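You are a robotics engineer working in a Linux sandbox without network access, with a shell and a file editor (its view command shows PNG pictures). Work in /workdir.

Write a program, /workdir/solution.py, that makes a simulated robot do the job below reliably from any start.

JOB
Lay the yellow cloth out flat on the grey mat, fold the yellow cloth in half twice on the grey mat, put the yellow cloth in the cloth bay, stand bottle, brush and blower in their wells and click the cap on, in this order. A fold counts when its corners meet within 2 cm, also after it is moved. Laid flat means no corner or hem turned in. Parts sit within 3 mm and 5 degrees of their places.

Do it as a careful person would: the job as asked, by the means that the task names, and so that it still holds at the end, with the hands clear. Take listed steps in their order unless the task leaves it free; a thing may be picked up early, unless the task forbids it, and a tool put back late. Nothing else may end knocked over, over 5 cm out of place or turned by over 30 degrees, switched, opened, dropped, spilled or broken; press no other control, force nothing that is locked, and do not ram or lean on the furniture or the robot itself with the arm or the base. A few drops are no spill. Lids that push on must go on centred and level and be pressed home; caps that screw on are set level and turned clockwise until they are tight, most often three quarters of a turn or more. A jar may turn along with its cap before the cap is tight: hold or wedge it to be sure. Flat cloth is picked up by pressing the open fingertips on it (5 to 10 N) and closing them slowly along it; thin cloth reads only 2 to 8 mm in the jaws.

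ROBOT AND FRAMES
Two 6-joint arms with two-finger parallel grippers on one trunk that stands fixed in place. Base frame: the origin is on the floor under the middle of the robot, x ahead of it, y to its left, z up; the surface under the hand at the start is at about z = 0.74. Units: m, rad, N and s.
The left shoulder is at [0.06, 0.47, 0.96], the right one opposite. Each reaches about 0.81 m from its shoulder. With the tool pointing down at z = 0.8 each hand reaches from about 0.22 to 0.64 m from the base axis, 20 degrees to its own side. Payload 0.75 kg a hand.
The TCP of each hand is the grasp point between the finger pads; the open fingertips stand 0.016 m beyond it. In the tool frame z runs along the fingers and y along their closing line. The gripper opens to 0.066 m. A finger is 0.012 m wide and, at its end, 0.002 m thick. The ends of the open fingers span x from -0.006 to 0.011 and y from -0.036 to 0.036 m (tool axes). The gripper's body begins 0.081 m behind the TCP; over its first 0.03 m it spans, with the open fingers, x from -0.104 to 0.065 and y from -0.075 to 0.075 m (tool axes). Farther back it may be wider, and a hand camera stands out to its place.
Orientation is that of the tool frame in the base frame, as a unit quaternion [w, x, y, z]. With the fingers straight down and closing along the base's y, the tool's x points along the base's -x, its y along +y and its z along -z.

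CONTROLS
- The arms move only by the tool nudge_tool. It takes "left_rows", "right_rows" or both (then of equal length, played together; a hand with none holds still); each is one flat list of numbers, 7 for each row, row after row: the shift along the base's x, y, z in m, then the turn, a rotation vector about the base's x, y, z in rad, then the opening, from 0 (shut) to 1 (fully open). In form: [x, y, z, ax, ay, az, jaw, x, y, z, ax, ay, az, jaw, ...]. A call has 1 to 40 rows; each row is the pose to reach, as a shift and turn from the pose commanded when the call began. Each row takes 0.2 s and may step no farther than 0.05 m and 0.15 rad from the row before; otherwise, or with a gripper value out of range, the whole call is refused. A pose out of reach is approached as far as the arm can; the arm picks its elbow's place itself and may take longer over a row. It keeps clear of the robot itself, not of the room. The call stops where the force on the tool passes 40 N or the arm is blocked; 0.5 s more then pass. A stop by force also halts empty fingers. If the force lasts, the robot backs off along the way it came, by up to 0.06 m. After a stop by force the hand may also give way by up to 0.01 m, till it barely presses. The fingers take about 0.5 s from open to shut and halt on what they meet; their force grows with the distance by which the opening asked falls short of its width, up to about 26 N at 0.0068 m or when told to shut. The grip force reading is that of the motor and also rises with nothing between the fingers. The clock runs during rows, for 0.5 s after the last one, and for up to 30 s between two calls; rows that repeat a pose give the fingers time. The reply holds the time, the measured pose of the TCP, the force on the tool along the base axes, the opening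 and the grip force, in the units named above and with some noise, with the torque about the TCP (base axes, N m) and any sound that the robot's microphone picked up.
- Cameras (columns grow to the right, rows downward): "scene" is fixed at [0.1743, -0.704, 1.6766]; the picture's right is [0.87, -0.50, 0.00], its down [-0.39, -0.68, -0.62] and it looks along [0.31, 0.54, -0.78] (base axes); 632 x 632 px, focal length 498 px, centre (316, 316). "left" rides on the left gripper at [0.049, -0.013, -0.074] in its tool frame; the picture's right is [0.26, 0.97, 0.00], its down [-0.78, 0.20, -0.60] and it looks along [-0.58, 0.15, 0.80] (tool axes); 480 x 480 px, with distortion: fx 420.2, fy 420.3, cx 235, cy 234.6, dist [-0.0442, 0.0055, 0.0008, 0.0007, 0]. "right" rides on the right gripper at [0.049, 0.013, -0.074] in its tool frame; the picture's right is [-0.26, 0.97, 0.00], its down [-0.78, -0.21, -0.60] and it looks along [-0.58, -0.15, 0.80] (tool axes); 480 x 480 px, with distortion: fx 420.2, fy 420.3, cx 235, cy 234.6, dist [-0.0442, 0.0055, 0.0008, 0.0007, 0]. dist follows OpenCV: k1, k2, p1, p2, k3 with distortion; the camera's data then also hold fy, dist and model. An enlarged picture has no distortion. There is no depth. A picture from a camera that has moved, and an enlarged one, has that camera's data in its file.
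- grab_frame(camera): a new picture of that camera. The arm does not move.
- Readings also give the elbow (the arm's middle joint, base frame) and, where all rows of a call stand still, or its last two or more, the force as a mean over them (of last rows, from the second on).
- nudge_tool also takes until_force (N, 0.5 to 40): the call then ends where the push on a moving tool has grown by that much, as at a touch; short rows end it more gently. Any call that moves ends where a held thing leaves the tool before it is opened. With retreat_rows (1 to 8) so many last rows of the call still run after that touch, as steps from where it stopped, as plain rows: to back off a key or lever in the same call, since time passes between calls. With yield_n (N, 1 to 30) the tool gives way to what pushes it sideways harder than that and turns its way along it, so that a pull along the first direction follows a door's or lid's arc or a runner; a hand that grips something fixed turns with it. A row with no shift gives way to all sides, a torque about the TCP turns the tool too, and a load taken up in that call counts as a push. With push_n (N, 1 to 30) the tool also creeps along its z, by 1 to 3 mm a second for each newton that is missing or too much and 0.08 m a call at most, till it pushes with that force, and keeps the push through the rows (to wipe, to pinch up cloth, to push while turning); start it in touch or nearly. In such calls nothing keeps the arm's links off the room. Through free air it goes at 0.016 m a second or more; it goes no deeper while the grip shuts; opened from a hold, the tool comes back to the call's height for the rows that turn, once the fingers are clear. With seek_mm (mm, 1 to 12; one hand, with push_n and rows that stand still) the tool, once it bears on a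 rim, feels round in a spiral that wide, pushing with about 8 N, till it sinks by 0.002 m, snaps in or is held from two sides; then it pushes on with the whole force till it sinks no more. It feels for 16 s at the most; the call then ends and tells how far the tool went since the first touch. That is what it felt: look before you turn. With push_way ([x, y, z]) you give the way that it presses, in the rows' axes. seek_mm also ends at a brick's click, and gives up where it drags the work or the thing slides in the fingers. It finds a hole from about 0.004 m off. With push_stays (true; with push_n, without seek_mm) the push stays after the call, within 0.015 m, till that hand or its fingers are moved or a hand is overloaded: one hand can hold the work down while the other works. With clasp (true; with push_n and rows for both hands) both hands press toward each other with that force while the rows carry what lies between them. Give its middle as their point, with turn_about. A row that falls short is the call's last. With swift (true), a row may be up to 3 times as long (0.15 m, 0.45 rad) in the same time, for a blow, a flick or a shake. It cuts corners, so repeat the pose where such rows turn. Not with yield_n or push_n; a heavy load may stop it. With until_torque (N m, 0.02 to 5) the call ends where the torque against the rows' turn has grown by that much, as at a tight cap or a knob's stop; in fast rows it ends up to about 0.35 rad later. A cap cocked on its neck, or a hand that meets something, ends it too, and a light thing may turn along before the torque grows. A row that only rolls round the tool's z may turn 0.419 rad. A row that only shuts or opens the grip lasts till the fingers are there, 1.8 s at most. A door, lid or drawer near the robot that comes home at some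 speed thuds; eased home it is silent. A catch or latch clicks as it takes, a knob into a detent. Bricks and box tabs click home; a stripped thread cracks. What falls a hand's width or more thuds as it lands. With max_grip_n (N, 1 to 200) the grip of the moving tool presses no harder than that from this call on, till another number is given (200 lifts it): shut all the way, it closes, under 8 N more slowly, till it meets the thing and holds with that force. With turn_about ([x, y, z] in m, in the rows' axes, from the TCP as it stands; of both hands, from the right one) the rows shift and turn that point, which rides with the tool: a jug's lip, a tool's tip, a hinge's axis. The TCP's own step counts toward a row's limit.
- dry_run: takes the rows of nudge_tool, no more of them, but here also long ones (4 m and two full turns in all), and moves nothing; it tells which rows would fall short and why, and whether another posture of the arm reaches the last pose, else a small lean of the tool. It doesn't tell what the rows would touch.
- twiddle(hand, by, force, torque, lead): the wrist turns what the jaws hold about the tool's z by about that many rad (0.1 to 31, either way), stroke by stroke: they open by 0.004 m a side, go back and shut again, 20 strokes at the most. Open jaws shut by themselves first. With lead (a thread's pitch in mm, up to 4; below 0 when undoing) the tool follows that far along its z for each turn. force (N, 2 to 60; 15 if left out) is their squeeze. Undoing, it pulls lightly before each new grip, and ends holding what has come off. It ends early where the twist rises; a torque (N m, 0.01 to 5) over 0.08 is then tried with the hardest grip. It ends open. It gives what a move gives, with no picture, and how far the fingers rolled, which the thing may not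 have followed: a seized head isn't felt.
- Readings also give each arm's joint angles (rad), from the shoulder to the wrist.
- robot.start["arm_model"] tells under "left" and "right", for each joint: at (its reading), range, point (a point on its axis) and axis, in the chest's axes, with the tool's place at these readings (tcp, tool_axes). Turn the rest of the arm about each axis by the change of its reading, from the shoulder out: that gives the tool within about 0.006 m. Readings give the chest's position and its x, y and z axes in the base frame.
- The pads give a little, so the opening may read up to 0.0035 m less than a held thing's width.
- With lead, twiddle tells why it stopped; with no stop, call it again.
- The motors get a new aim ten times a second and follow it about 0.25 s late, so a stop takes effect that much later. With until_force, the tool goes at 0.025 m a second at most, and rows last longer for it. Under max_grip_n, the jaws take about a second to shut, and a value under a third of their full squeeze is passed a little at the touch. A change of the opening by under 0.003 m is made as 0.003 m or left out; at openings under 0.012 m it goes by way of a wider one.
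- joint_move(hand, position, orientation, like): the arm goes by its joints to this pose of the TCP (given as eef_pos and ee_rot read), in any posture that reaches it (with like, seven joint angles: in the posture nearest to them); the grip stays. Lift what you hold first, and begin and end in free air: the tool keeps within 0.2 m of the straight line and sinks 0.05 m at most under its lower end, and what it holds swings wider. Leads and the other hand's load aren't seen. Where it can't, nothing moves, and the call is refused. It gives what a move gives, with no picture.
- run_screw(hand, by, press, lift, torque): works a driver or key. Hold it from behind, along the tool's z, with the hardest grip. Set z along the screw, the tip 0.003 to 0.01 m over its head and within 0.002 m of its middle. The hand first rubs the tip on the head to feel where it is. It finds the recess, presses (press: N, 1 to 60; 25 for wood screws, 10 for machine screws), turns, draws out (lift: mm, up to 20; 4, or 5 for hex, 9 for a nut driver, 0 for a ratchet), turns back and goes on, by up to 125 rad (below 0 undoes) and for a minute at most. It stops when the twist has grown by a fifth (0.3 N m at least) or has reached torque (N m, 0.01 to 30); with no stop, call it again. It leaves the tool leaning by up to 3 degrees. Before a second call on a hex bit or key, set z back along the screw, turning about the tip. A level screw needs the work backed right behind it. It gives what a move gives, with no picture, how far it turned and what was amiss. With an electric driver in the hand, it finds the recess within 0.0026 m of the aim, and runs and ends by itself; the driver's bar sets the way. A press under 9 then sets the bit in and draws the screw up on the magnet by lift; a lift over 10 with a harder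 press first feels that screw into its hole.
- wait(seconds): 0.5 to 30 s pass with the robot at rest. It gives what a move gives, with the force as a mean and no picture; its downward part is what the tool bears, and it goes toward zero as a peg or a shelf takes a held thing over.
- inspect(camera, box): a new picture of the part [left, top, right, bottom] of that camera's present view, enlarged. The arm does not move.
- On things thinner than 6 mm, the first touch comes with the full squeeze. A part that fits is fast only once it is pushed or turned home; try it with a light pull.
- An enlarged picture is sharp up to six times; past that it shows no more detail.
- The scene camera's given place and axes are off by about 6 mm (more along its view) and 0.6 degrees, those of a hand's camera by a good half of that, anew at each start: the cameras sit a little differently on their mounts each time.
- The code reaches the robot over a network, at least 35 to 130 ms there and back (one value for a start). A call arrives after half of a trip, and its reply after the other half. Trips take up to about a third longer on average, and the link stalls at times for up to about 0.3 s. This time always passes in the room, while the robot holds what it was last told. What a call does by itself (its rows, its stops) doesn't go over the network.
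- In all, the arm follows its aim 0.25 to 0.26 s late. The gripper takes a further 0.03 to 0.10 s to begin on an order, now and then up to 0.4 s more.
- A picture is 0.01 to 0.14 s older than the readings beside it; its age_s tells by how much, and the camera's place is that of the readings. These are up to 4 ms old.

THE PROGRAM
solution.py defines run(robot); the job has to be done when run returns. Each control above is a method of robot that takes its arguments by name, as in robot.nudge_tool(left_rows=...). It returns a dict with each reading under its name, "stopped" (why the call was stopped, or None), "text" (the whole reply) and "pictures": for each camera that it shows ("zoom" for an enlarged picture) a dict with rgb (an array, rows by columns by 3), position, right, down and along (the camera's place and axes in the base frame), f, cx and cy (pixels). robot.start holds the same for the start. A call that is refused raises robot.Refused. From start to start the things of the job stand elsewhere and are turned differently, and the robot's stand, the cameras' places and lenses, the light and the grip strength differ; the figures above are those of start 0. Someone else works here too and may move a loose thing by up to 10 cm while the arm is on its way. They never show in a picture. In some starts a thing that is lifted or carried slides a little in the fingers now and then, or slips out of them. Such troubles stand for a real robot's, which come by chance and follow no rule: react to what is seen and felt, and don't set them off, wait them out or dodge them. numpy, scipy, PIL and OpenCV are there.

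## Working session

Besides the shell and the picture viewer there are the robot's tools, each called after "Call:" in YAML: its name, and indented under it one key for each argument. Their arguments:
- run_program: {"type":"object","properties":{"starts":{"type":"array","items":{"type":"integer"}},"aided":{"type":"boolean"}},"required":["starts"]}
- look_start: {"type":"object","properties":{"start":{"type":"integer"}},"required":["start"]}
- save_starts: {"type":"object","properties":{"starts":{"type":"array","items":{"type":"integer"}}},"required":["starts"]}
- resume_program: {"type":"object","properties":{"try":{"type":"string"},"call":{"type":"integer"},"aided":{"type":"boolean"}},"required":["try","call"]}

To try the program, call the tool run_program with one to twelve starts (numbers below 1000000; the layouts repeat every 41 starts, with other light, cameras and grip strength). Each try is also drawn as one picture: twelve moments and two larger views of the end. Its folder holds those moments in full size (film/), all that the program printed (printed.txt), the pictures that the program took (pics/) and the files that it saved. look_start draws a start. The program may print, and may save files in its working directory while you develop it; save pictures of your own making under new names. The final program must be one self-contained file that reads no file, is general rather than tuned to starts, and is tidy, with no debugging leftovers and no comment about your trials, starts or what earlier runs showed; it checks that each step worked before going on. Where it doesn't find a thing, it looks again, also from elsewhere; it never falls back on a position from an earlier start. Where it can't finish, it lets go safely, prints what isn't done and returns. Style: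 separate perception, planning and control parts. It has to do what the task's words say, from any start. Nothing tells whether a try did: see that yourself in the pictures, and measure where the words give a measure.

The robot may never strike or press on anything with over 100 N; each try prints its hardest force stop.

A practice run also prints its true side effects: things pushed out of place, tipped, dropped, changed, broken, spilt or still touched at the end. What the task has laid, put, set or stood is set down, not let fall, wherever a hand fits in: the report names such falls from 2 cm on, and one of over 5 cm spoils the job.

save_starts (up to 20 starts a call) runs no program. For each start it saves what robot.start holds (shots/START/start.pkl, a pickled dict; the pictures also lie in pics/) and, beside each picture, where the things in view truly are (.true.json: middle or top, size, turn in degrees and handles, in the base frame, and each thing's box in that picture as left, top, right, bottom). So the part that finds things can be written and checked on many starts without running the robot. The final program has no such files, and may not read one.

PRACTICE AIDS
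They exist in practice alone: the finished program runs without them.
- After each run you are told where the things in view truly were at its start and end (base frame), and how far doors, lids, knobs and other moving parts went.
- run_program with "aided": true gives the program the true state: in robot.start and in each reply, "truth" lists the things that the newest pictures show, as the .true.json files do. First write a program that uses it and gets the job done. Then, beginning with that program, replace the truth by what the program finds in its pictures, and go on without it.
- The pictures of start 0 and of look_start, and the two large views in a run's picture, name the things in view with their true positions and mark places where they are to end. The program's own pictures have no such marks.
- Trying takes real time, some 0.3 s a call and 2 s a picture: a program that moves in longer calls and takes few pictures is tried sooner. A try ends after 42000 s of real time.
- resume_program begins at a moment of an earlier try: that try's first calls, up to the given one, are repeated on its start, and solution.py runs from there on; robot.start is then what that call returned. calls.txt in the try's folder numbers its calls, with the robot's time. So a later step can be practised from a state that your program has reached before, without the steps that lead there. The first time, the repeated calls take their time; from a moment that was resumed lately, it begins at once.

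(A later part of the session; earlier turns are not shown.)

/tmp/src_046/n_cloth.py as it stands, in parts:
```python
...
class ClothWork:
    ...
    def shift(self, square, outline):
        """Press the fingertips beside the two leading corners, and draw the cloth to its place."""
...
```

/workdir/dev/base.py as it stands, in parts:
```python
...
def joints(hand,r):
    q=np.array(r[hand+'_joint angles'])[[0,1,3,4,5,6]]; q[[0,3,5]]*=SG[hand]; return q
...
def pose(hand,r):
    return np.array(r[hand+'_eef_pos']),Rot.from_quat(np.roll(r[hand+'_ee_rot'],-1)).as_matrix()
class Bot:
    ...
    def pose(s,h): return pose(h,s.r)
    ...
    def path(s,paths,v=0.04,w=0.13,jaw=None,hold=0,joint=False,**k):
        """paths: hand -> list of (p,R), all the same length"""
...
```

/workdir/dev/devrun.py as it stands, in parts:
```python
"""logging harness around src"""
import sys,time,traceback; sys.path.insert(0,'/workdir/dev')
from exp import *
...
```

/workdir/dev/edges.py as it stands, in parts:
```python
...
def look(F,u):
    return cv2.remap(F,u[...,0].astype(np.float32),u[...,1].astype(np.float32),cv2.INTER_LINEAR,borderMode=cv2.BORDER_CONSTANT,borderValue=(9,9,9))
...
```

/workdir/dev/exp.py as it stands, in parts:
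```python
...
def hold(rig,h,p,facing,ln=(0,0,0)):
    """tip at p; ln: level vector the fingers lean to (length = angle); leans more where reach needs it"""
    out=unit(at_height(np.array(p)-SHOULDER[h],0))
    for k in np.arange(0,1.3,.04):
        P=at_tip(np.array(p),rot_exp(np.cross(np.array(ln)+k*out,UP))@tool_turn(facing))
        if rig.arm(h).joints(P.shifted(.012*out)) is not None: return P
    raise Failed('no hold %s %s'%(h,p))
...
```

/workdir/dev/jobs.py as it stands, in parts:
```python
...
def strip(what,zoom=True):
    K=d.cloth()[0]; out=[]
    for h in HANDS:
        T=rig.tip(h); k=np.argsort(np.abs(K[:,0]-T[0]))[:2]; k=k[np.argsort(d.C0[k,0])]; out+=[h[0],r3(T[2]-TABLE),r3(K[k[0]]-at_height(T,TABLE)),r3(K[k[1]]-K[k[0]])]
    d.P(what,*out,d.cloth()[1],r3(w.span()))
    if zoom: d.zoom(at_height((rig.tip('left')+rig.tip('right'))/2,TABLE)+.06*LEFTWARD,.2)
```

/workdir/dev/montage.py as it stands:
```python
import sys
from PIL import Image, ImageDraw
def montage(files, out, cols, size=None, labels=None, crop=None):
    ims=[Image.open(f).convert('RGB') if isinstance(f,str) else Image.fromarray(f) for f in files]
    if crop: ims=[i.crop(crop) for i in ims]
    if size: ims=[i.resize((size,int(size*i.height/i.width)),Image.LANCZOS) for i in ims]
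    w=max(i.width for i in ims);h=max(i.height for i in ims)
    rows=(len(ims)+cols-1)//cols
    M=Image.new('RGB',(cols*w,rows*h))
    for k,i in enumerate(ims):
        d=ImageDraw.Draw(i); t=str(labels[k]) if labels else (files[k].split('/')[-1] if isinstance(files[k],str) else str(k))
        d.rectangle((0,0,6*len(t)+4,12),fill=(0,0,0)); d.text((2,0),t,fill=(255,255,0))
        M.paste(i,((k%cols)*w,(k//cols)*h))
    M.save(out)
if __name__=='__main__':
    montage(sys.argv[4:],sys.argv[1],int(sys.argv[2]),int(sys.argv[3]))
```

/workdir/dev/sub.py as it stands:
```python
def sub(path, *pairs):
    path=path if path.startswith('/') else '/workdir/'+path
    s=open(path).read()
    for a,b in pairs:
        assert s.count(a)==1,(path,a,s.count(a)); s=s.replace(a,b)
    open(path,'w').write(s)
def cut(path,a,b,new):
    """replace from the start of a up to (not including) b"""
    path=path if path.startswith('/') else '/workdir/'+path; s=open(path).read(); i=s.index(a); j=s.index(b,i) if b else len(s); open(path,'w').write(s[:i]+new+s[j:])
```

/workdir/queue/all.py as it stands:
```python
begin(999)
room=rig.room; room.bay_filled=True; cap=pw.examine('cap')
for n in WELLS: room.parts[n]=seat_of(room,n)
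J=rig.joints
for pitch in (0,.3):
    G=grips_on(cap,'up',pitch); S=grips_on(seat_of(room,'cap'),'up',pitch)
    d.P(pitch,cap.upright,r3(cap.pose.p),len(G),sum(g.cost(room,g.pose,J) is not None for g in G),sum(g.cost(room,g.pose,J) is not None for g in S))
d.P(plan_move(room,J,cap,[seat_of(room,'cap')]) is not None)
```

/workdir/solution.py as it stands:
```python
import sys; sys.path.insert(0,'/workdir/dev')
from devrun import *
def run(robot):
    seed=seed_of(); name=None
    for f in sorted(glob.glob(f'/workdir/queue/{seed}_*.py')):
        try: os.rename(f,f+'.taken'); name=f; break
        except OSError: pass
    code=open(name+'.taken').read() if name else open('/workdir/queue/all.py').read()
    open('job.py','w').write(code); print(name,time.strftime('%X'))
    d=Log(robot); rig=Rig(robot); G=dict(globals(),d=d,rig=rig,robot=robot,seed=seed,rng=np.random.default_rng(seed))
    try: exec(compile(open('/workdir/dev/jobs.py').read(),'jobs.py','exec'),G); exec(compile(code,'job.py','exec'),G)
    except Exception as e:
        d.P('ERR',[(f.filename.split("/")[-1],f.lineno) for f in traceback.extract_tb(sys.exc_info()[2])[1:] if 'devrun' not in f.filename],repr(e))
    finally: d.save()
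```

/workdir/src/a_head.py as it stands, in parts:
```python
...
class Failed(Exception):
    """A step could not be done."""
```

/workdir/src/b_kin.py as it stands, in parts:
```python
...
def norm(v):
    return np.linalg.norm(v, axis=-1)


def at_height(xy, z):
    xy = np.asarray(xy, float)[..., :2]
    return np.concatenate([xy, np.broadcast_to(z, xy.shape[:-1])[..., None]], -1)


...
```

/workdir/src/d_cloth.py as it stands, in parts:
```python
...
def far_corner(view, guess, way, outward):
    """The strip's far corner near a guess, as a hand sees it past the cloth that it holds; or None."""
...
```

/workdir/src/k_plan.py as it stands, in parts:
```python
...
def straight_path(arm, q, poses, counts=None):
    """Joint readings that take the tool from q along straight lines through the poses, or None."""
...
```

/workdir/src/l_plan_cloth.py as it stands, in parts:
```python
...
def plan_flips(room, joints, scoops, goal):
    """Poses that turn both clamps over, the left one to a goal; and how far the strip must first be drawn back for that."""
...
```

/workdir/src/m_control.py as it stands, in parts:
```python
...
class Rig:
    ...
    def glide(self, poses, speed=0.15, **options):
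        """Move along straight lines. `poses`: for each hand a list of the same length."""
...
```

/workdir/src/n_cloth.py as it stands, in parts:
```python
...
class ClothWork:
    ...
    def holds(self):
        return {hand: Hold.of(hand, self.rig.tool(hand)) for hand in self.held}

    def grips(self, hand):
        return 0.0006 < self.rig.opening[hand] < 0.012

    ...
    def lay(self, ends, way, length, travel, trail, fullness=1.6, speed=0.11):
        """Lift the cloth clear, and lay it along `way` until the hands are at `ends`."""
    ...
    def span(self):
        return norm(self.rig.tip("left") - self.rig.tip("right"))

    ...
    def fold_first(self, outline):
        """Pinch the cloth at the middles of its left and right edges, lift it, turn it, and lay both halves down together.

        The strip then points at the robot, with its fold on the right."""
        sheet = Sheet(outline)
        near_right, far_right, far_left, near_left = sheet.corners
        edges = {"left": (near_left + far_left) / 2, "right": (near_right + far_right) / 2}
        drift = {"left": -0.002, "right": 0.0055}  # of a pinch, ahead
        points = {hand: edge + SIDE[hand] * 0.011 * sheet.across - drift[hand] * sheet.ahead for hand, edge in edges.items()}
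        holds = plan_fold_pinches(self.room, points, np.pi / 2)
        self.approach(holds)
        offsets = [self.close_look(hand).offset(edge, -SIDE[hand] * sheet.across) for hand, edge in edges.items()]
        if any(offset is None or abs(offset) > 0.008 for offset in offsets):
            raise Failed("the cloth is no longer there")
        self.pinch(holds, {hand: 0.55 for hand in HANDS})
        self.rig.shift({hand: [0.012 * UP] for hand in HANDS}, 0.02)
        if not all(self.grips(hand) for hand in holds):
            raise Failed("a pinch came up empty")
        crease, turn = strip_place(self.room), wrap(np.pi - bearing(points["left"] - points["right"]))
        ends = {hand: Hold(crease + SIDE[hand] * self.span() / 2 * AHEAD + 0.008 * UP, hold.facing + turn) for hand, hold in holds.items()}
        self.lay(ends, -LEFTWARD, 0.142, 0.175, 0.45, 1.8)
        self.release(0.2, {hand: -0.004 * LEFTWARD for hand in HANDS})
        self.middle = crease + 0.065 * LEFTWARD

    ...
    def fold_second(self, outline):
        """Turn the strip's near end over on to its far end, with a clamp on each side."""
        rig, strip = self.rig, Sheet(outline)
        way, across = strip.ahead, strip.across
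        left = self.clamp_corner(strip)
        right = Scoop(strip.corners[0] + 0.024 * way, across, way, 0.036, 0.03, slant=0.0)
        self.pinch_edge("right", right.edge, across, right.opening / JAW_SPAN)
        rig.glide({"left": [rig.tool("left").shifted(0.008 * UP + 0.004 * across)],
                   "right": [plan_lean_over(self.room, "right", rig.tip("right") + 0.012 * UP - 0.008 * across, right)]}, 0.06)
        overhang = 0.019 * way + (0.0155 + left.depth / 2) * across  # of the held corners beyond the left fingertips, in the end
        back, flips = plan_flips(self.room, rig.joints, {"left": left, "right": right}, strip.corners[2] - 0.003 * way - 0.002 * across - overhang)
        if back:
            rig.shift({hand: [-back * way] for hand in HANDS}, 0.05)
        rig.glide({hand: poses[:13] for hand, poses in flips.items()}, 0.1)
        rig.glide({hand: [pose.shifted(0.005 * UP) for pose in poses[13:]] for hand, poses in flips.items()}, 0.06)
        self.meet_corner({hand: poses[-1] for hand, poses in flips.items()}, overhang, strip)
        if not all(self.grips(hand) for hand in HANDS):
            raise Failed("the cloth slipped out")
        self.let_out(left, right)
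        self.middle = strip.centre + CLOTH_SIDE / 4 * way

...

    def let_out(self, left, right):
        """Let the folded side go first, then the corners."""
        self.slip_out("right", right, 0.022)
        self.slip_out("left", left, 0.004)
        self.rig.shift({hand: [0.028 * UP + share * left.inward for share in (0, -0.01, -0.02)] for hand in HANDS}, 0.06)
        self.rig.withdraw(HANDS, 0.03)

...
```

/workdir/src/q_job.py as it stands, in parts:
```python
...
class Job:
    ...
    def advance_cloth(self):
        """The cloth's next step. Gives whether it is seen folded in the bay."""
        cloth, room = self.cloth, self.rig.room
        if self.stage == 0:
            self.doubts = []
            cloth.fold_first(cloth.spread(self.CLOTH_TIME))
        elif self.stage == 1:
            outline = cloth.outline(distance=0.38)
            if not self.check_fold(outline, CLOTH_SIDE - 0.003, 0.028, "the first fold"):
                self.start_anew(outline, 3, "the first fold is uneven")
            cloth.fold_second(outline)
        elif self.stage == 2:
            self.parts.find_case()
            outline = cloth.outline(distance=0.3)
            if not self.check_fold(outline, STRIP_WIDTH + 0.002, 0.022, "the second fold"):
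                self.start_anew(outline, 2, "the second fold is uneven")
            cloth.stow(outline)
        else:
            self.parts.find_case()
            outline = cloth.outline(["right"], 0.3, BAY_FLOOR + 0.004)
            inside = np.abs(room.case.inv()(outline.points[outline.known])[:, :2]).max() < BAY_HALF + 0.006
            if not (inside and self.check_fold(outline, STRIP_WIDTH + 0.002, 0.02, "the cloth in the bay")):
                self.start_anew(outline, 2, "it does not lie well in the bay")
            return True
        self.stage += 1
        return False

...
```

```bash
cd /workdir; cp -r src src_077; cat > /tmp/e1.py <<'EOF'
import sys; sys.path.insert(0,'/workdir/dev')
from sub import *
sub('src/n_cloth.py',
("SIDE[hand] * self.span() / 2 * AHEAD + 0.008 * UP, hold.facing + turn) for hand, hold in holds.items()}\n        self.lay(ends, -LEFTWARD, 0.142, 0.175, 0.45, 1.8)",
 "SIDE[hand] * (self.span() / 2 + 0.001) * AHEAD + 0.008 * UP, hold.facing + turn)\n                for hand, hold in holds.items()}\n        self.lay(ends, -LEFTWARD, 0.142, 0.175, 0.45, 1.0)"))
cut('src/n_cloth.py',"        overhang = 0.019 * way","    def let_out",'''        overhang = 0.024 * way + (0.01 + left.depth / 2) * across  # of the held corners beyond the left fingertips, in the end
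        corner = strip.corners[2] - 0.004 * way
        back, flips = plan_flips(self.room, rig.joints, {"left": left, "right": right}, corner - overhang)
        if back:
            rig.shift({hand: [-back * way] for hand in HANDS}, 0.05)
        rig.glide({hand: poses[:-2] for hand, poses in flips.items()}, 0.1)
        self.meet_corner({hand: poses[-2:] for hand, poses in flips.items()}, corner - back * way, strip)
        if not all(self.grips(hand) for hand in HANDS):
            raise Failed("the cloth slipped out")
        self.let_out(left, right)
        self.middle = strip.centre + CLOTH_SIDE / 4 * way

    def meet_corner(self, ways, expected, strip):
        """Come down along these poses, shifted by as much as the strip's far corner is seen to have moved."""
        rig = self.rig
        seen = far_corner(rig.look("left"), expected, strip.ahead, strip.across)
        moved = LEVEL if seen is None else at_height(seen - expected, 0)
        for by in np.linspace(moved * min(1.0, 0.02 / (norm(moved) + 1e-9)), LEVEL, 4):
            shifted = {hand: [pose.shifted(by) for pose in way] for hand, way in ways.items()}
            if all(straight_path(rig.arm(hand), rig.joints[hand], way) is not None for hand, way in shifted.items()):
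                break
        rig.glide(shifted, 0.06, hold=1)

''')
sub('src/q_job.py',("STRIP_WIDTH + 0.002, 0.022,","STRIP_WIDTH + 0.002, 0.035,"),("STRIP_WIDTH + 0.002, 0.02,","STRIP_WIDTH + 0.002, 0.035,"))
EOF
python /tmp/e1.py; cat dev/sub.py; grep -n "def meet_corner" -A14 src/n_cloth.py; cat dev/story.py; cat dev/devrun.py | head -120
```

```text
def sub(path, *pairs):
    path=path if path.startswith('/') else '/workdir/'+path
    s=open(path).read()
    for a,b in pairs:
        assert s.count(a)==1,(path,a,s.count(a)); s=s.replace(a,b)
    open(path,'w').write(s)
def cut(path,a,b,new):
    """replace from the start of a up to (not including) b"""
    path=path if path.startswith('/') else '/workdir/'+path; s=open(path).read(); i=s.index(a); j=s.index(b,i) if b else len(s); open(path,'w').write(s[:i]+new+s[j:])
502:    def meet_corner(self, ways, expected, strip):
503-        """Come down along these poses, shifted by as much as the strip's far corner is seen to have moved."""
504-        rig = self.rig
505-        seen = far_corner(rig.look("left"), expected, strip.ahead, strip.across)
506-        moved = LEVEL if seen is None else at_height(seen - expected, 0)
507-        for by in np.linspace(moved * min(1.0, 0.02 / (norm(moved) + 1e-9)), LEVEL, 4):
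508-            shifted = {hand: [pose.shifted(by) for pose in way] for hand, way in ways.items()}
509-            if all(straight_path(rig.arm(hand), rig.joints[hand], way) is not None for hand, way in shifted.items()):
510-                break
511-        rig.glide(shifted, 0.06, hold=1)
512-
513-    def let_out(self, left, right):
514-        """Let the folded side go first, then the corners."""
515-        self.slip_out("right", right, 0.022)
516-        self.slip_out("left", left, 0.004)
import sys,re
for a in sys.argv[1:]:
    run=a.split(':')[0].replace('_','_start'); lo,hi=[float(x) for x in (a.split(':')+['0','9999'])[1:3]] if a.count(':')==2 else (0,9999)
    print('==',a); line=''
    for l in open(f'/workdir/runs/{run}/log.txt'):
        m=re.match(r'\[(\d+) (\d+)\] +(.*)',l)
        if not m or not lo<=float(m[2])<=hi: continue
        t,s=m[2],m[3]
        if s.startswith('pinched'): line+=' pinch '+' '.join('%s%s@%s/%.1f'%(h,c,dd,float(o)*1000) for h,c,dd,o in re.findall(r"'(\w)': \((\d), (\d+), \[.*?\], ([\d.]+)\)",s))
        elif s.startswith('stretched'): line+=' str '+s.split()[1]
        elif s.startswith('outline'):
            m2=re.match(r'outline area ([\d.]+) open ([\d.]+) sides (\[.*?\]) skew (\S+) z (\[.*?\])',s)
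            line+=f'\n {t}: A{m2[1]} sk{m2[4]} z{m2[5]}'.replace(', ',',') if m2 else f'\n {t}: A'+s.split()[2]
        elif s.startswith('square'): line+=' '+re.sub(r'square support ([\d.]+) skew (\S+) corners (\[.*?\]) faults (.*)',r'sup\1 q\2 \3 \4',s).replace(', ',',').replace(': ',':')
        elif s.startswith('true corners'): line+=' T'+str([int(b) for a_,b in re.findall(r'\((-?\d+), (\d+)\)',s)]).replace(' ','')
        elif s.startswith('ears'): line+=' E'+s[5:].replace("'",'').replace(', ',',')
        elif s.startswith(('F1','F2','BAY')): line+=' '+s.replace(', ',',')
        elif s.startswith('ACT'): line+=' => '+('lay'+(' FLIP' if "'flip': 1" in s else '' if 'flip' in s else ' (opposite)') if 'spread_once' in s else s[4:].split(' lean')[0])
        elif s.startswith(('spreading','STOP','FAILED')): line+=' !!'+s[:60]
    print(line[1:])
"""logging harness around src"""
import sys,time,traceback; sys.path.insert(0,'/workdir/dev')
from exp import *
import lib
class Log:
    def __init__(s,robot):
        s.robot=robot; s.truth={}; s.L=[]; s.t0=time.time(); s.f=open('log.txt','w'); s.g=open('trace.txt','w'); s.clock=0; s.n=0; s.stage='start'; s.rig=None; s.events=[]; s.calls=[dict(k={},r={a:b for a,b in robot.start.items() if a.startswith(('left','right','clock'))})]
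        s.note(robot.start)
        for n in ('nudge_tool','wait','grab_frame','inspect','joint_move')[:4+hasattr(robot,'joint_move')]:
            def wrapf(f):
                def g(**k):
                    r=f(**k); s.n+=1; s.note(r); s.trace(k,r); return r
                return g
            setattr(robot,n,wrapf(getattr(robot,n)))
        look=Rig.look
        def look2(rig,cam,box=None):
            v=look(rig,cam,box); s.L.append(dict(v=v,stage=s.stage,n=s.n,clock=s.clock,truth=dict(s.truth))); return v
        Rig.look=look2
    def note(s,r):
        s.clock=r.get('clock',s.clock)
        for t in r.get('truth') or []: s.truth[t['name']]=t
        if r.get('stopped'): s.p('STOP',r['stopped'])
        for k in r:
            if 'sound' in k or 'hear' in k: s.p('SOUND',k,r[k])
        if any(x in r.get('text','') for x in ('click','thud','sound','heard')): s.p('TEXT',[l for l in r['text'].split('\n') if any(x in l for x in ('click','thud','sound','heard'))],[k for k in r if not k.startswith(('left','right'))])
    def trace(s,k,r):
        if 'left_wrist_force' in r: s.calls.append(dict(n=s.n,k=k,r={a:b for a,b in r.items() if a.startswith(('left','right','clock','stopped'))}))
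        if 'left_wrist_force' in r: print(s.n,'%.1f'%s.clock,{a:(len(b)//7 if a.endswith('rows') else b) for a,b in k.items()},*[(h[0],r3(r[h+'_eef_pos']),[round(x) for x in r[h+'_wrist_force']],r[h+'_opening']) for h in HANDS],r.get('stopped') or '',file=s.g,flush=True)
    def p(s,*a): print('[%d %.0f]'%(s.n,s.clock),' '.join(map(str,a)).replace('np.float64','').replace('np.True_','True').replace('np.False_','False'),file=s.f,flush=True)
    def P(s,*a): s.p(*a); print('[%.0f]'%s.clock,*a)
    def mine(s,p): return s.rig.calibration.case(np.array(p)-np.r_[s.bay,0])
    def cloth(s):
        t=s.truth['yellow cloth']; return s.mine(t['own_corners']),t['lies_open']
    def wrap(s,cls,name,after=None,before=None):
        f=getattr(cls,name)
        def g(self,*a,**k):
            if before: before(self,*a,**k)
            try: r=f(self,*a,**k)
            except Exception as e: s.p(name,'raised',repr(e)); raise
            if after: after(self,r,*a,**k)
            return r
        setattr(cls,name,g)
    def zoom(s,c,r=.3):
        v=s.scene; px=v.project(c); h=min(r*v.focal[0]/norm(c-v.pose.p),315); px=np.clip(px,h,631-h)
        return s.rig.look('scene',[px[0]-h,px[1]-h,px[0]+h,px[1]+h])
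    def save(s):
        out=[]
        for e in s.L:
            d=e['v'].__dict__.copy(); d['pose']=(d['pose'].p,d['pose'].r); d['read']=(d['read'].p,d['read'].r); d['rgb']=cv2.imencode('.jpg',d['rgb'],[cv2.IMWRITE_JPEG_QUALITY,95,cv2.IMWRITE_JPEG_SAMPLING_FACTOR,cv2.IMWRITE_JPEG_SAMPLING_FACTOR_444])[1].tobytes()
            out.append({**{k:v for k,v in e.items() if k!='v'},'view':d})
        pickle.dump(s.calls,open('calls.pkl','wb'))
        if s.rig is None or s.rig.room is None: return
        cal=s.rig.calibration; lf=s.rig.room.leaflet
        pickle.dump(dict(L=out,cal=(cal.rough,cal.errors,cal.covariance),bay=getattr(s,'bay',None),events=s.events,leaflet=(lf.p,lf.r)),open('dev.pkl','wb'))
        print('real',round(time.time()-s.t0))
def load_dev(run):
    D=pickle.load(open(f'/workdir/runs/{run}/dev.pkl','rb'))
    cal=Calibration(D['cal'][0][:3],D['cal'][0][3:]); cal.adopt(D['cal'][1]); cal.covariance=D['cal'][2]; D['cal']=cal
    for e in D['L']:
        v=View.__new__(View); v.__dict__.update(e['view']); v.pose=Pose(*v.pose); v.read=Pose(*v.read); v.rgb=cv2.imdecode(np.frombuffer(v.rgb,np.uint8),1); e['v']=v
    D['mine']=lambda p: cal.case(np.array(p)-np.r_[D['bay'],0])
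    return D
def dev_start(d,rig,parts=True):
    d.rig=rig; d.bay=np.array(d.truth['cloth bay']['top'][:2]); d.views=views=survey(rig); cal=rig.calibration
    d.scene=[v for v in views if v.camera=='scene'][0]; lf=rig.room.leaflet
    d.p('doubt',[round(cal.doubt(h,cal.mat([0,.1*-SIDE[h],.78]))*1000,1) for h in HANDS],len(views),len(cal.sightings),'leaflet',r3(cal.mat.inv()(lf.p)),round(np.degrees(bearing(lf.r[:,0]))))
    if parts: true_parts(d)
def true_shape(C):
    """side lengths, skew in degrees, heights"""
    K=C[np.argsort([bearing(c-C.mean(0)) for c in C])]; D=norm((K[:2]-K[2:])[:,:2])
    return 'sides',r3(norm((K-np.roll(K,-1,0))[:,:2])),'skew %.1f'%np.degrees((D[0]-D[1])/CLOTH_SIDE/2**.5),'z',r3(K[:,2]-TABLE),'at',r3(C.mean(0)[:2])
def watch_cloth(d):
    def state(): C,o=d.cloth(); return r3(C),o
    def held(w): 
        C=d.cloth()[0]; return {h[0]:(int(norm(C-w.rig.tip(h)).argmin()),r3(norm(C-w.rig.tip(h)).min()),r3(w.rig.tip(h)),w.rig.opening[h]) for h in w.held}
    d.held=held
    def after_outline(w,o,*a,**k):
        C,op=d.cloth(); d.events.append(dict(kind='outline',stage=d.stage,n=d.n,points=o.points,known=o.known,centre=o.centre,area=o.area,C=C,open=op,tips=[(t.index,t.point,t.out,t.angles) for t in o.tips]))
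        if d.stage=='spread' and o.area>.7*CLOTH_SIDE**2: d.p('outline area %.2f'%(o.area/CLOTH_SIDE**2),'open',op,*true_shape(C))
        else: d.p('outline area %.2f'%(o.area/CLOTH_SIDE**2),state(),[(round(t.score,2),int(norm(C-t.point).argmin()),r3(norm((C-t.point)[:,:2]).min())) for t in o.tips if t.score>.2])
        if d.stage!='spread':
            sh=Sheet(o); d.p('   sheet',r3(sh.sides),'ragged',r3(sh.ragged),'blunt',r3(sh.blunt))
    d.wrap(ClothWork,'outline',after_outline)
    d.wrap(Square,'faults',lambda q,r,a:d.p('   square support %.2f skew %.1f'%(q.support,np.degrees(q.skew)),'corners',r3(q.lack[::16]),'faults',{int(k):r3(q.lack[k]) for k in r}))
    d.wrap(ClothWork,'pinch',lambda w,r,*a,**k:d.p('pinched',held(w),state()),lambda w,holds,jaws,*a,**k:d.p('pinch',{h[0]:(r3(x.tip),round(x.facing,2),round(norm(x.lean),2),jaws[h]) for h,x in holds.items()}))
    d.wrap(ClothWork,'carry',lambda w,r,*a,**k:d.p('carried',held(w),state()))
    d.wrap(ClothWork,'stretch',lambda w,r,*a,**k:d.p('stretched',r3(r),held(w)))
    d.wrap(ClothWork,'release',lambda w,r,*a,**k:d.p('released',state()))
    def laid(w,r,*a,**k): d.p('ACT spread_once',{a:round(float(b),3) for a,b in getattr(w,'v',{}).items() if np.ndim(b)==0}); w.v={}
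    d.wrap(ClothWork,'spread_once',laid)
    d.wrap(ClothWork,'draw',lambda w,r,o,q,m:d.p('ACT draw',r3((m-q.pose.p)[:2])))
    d.wrap(ClothWork,'sweep',lambda w,r,h,a,b:(d.p('ACT sweep',h,r3(b.tip[:2]),round(norm(b.lean),2)),w.rig.look(h)))
    d.wrap(ClothWork,'shake_out',lambda w,r,*a:d.p('ACT shake_out',state()))
    unskew=lib.plan_unskew
    def logged(room,o,q,s): d.p('ACT unskew %.1f'%np.degrees(s)); return unskew(room,o,q,s)
    lib.plan_unskew=logged
    d.wrap(ClothWork,'stroke',None,lambda w,S:d.p('stroke',{h[0]:(r3(a.tip[:2]),r3(b.tip[:2]),round(norm(a.lean),2)) for h,(a,b) in S.items()}))
    d.wrap(ClothWork,'pinch_edge',lambda w,r,*a,**k:d.p('pinched',held(w),state()),lambda w,*a:d.p('pinch edge',state()))
    d.wrap(ClothWork,'scoop',lambda w,r,h,s,k:(d.p('scooped',h,r3(w.rig.tip(h)),w.rig.opening[h],state()),w.rig.look(h)))
    def hang(rig,r,*a,**k):
        if d.work.held: d.p('hang',held(d.work),state()); d.zoom(np.mean([rig.tip(h) for h in d.work.held],0)-.1*UP,.27)
    d.wrap(Rig,'wait',hang)
def misses(C):
    D=norm(C[:,None]-C[None]); return r3(D[np.triu_indices(4,1)])

def dev_resume(d,rig,run):
    """take the calibration of an earlier try"""
    d.rig=rig
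    if isinstance(run,int): cal=load_cal(run); d.bay=cal.bay; pic=pickle.load(open(f'/workdir/dev/cal_{run}.pkl','rb'))[4]; lf=None
    else: D=load_dev(run); cal=D['cal']; d.bay=D['bay']; lf=Pose(*D['leaflet'])
    rig.calibration=cal; rig.room=Room(cal)
    for h in HANDS:
        if d.robot.start[h+'_grasp_force']>5: rig.jaw[h]=0.
    if lf is not None: rig.room.leaflet,rig.room.leaflet_half=lf,LEAFLET_HALF+.02
    d.scene=rig.look('scene'); true_parts(d)
    if not isinstance(run,int): cal.grey=mat_grey([e['v'] for e in D['L'] if e['stage']=='start'][:12],cal)
def watch_parts(d):
    def true(n):
        t=d.truth.get(FULL[n]); 
        return (d.mine(t['centre']),round(t['tilt'],1)) if t else (np.zeros(3),None)
```

```bash
cd /workdir; printf 'begin(720)\nfull()\n' > queue/all.py; ls queue | head; cat dev/lib.py | head -20; timeout 500 python dev/mock.py 2 /workdir/solution.py 2>&1 | tail -8; python -m pyflakes --version 2>&1 | head -1
```

```text
all.py
lay1.py
import os,glob,pickle,sys,json
os.environ.setdefault('OMP_NUM_THREADS','1'); os.environ.setdefault('OPENBLAS_NUM_THREADS','1')
for _f in sorted(glob.glob('/workdir/src/*.py')): exec(compile(open(_f).read(),_f,'exec'))
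np.set_printoptions(precision=4,suppress=True,linewidth=170)
from montage import montage
def rd_joints(r):
    return {h:np.array(r[h+'_joint angles'])[[0,1,3,4,5,6]]*[SIDE[h],1,1,SIDE[h],1,SIDE[h]] for h in HANDS}
def mkview(cam,pic,r): return View(cam,pic,rd_joints(r),{h:r[h+'_opening'] for h in HANDS})
def shot(i):
    s=pickle.load(open(f'/workdir/shots/{i}/start.pkl','rb')); T={}
    for c in ['scene','left','right']:
        for x in json.load(open(f'/workdir/shots/{i}/pics/000_{c}.true.json'))['things']: T[x['name']]=x
    return {c:mkview(c,s['pictures'][c],s) for c in s['pictures']},T
SHOTS=list(range(46))+[82,83,1000,2001]
def load_log(run):
    L=pickle.load(open(f'/workdir/runs/{run}/log.pkl','rb'))
    for e in L:
        v=View.__new__(View); v.__dict__.update(e['view']); v.pose=Pose(*v.pose); v.read=Pose(*v.read); e['v']=v
    return L
def load_cal(seed):
spreading: no second corner is in reach
spreading: no second corner is in reach
spreading: no second corner is in reach
spreading: no second corner is in reach
spreading: no second corner is in reach
[721] TIME UP spread
real 53
sim 721 calls 465
python3.13: No module named pyflakes
```

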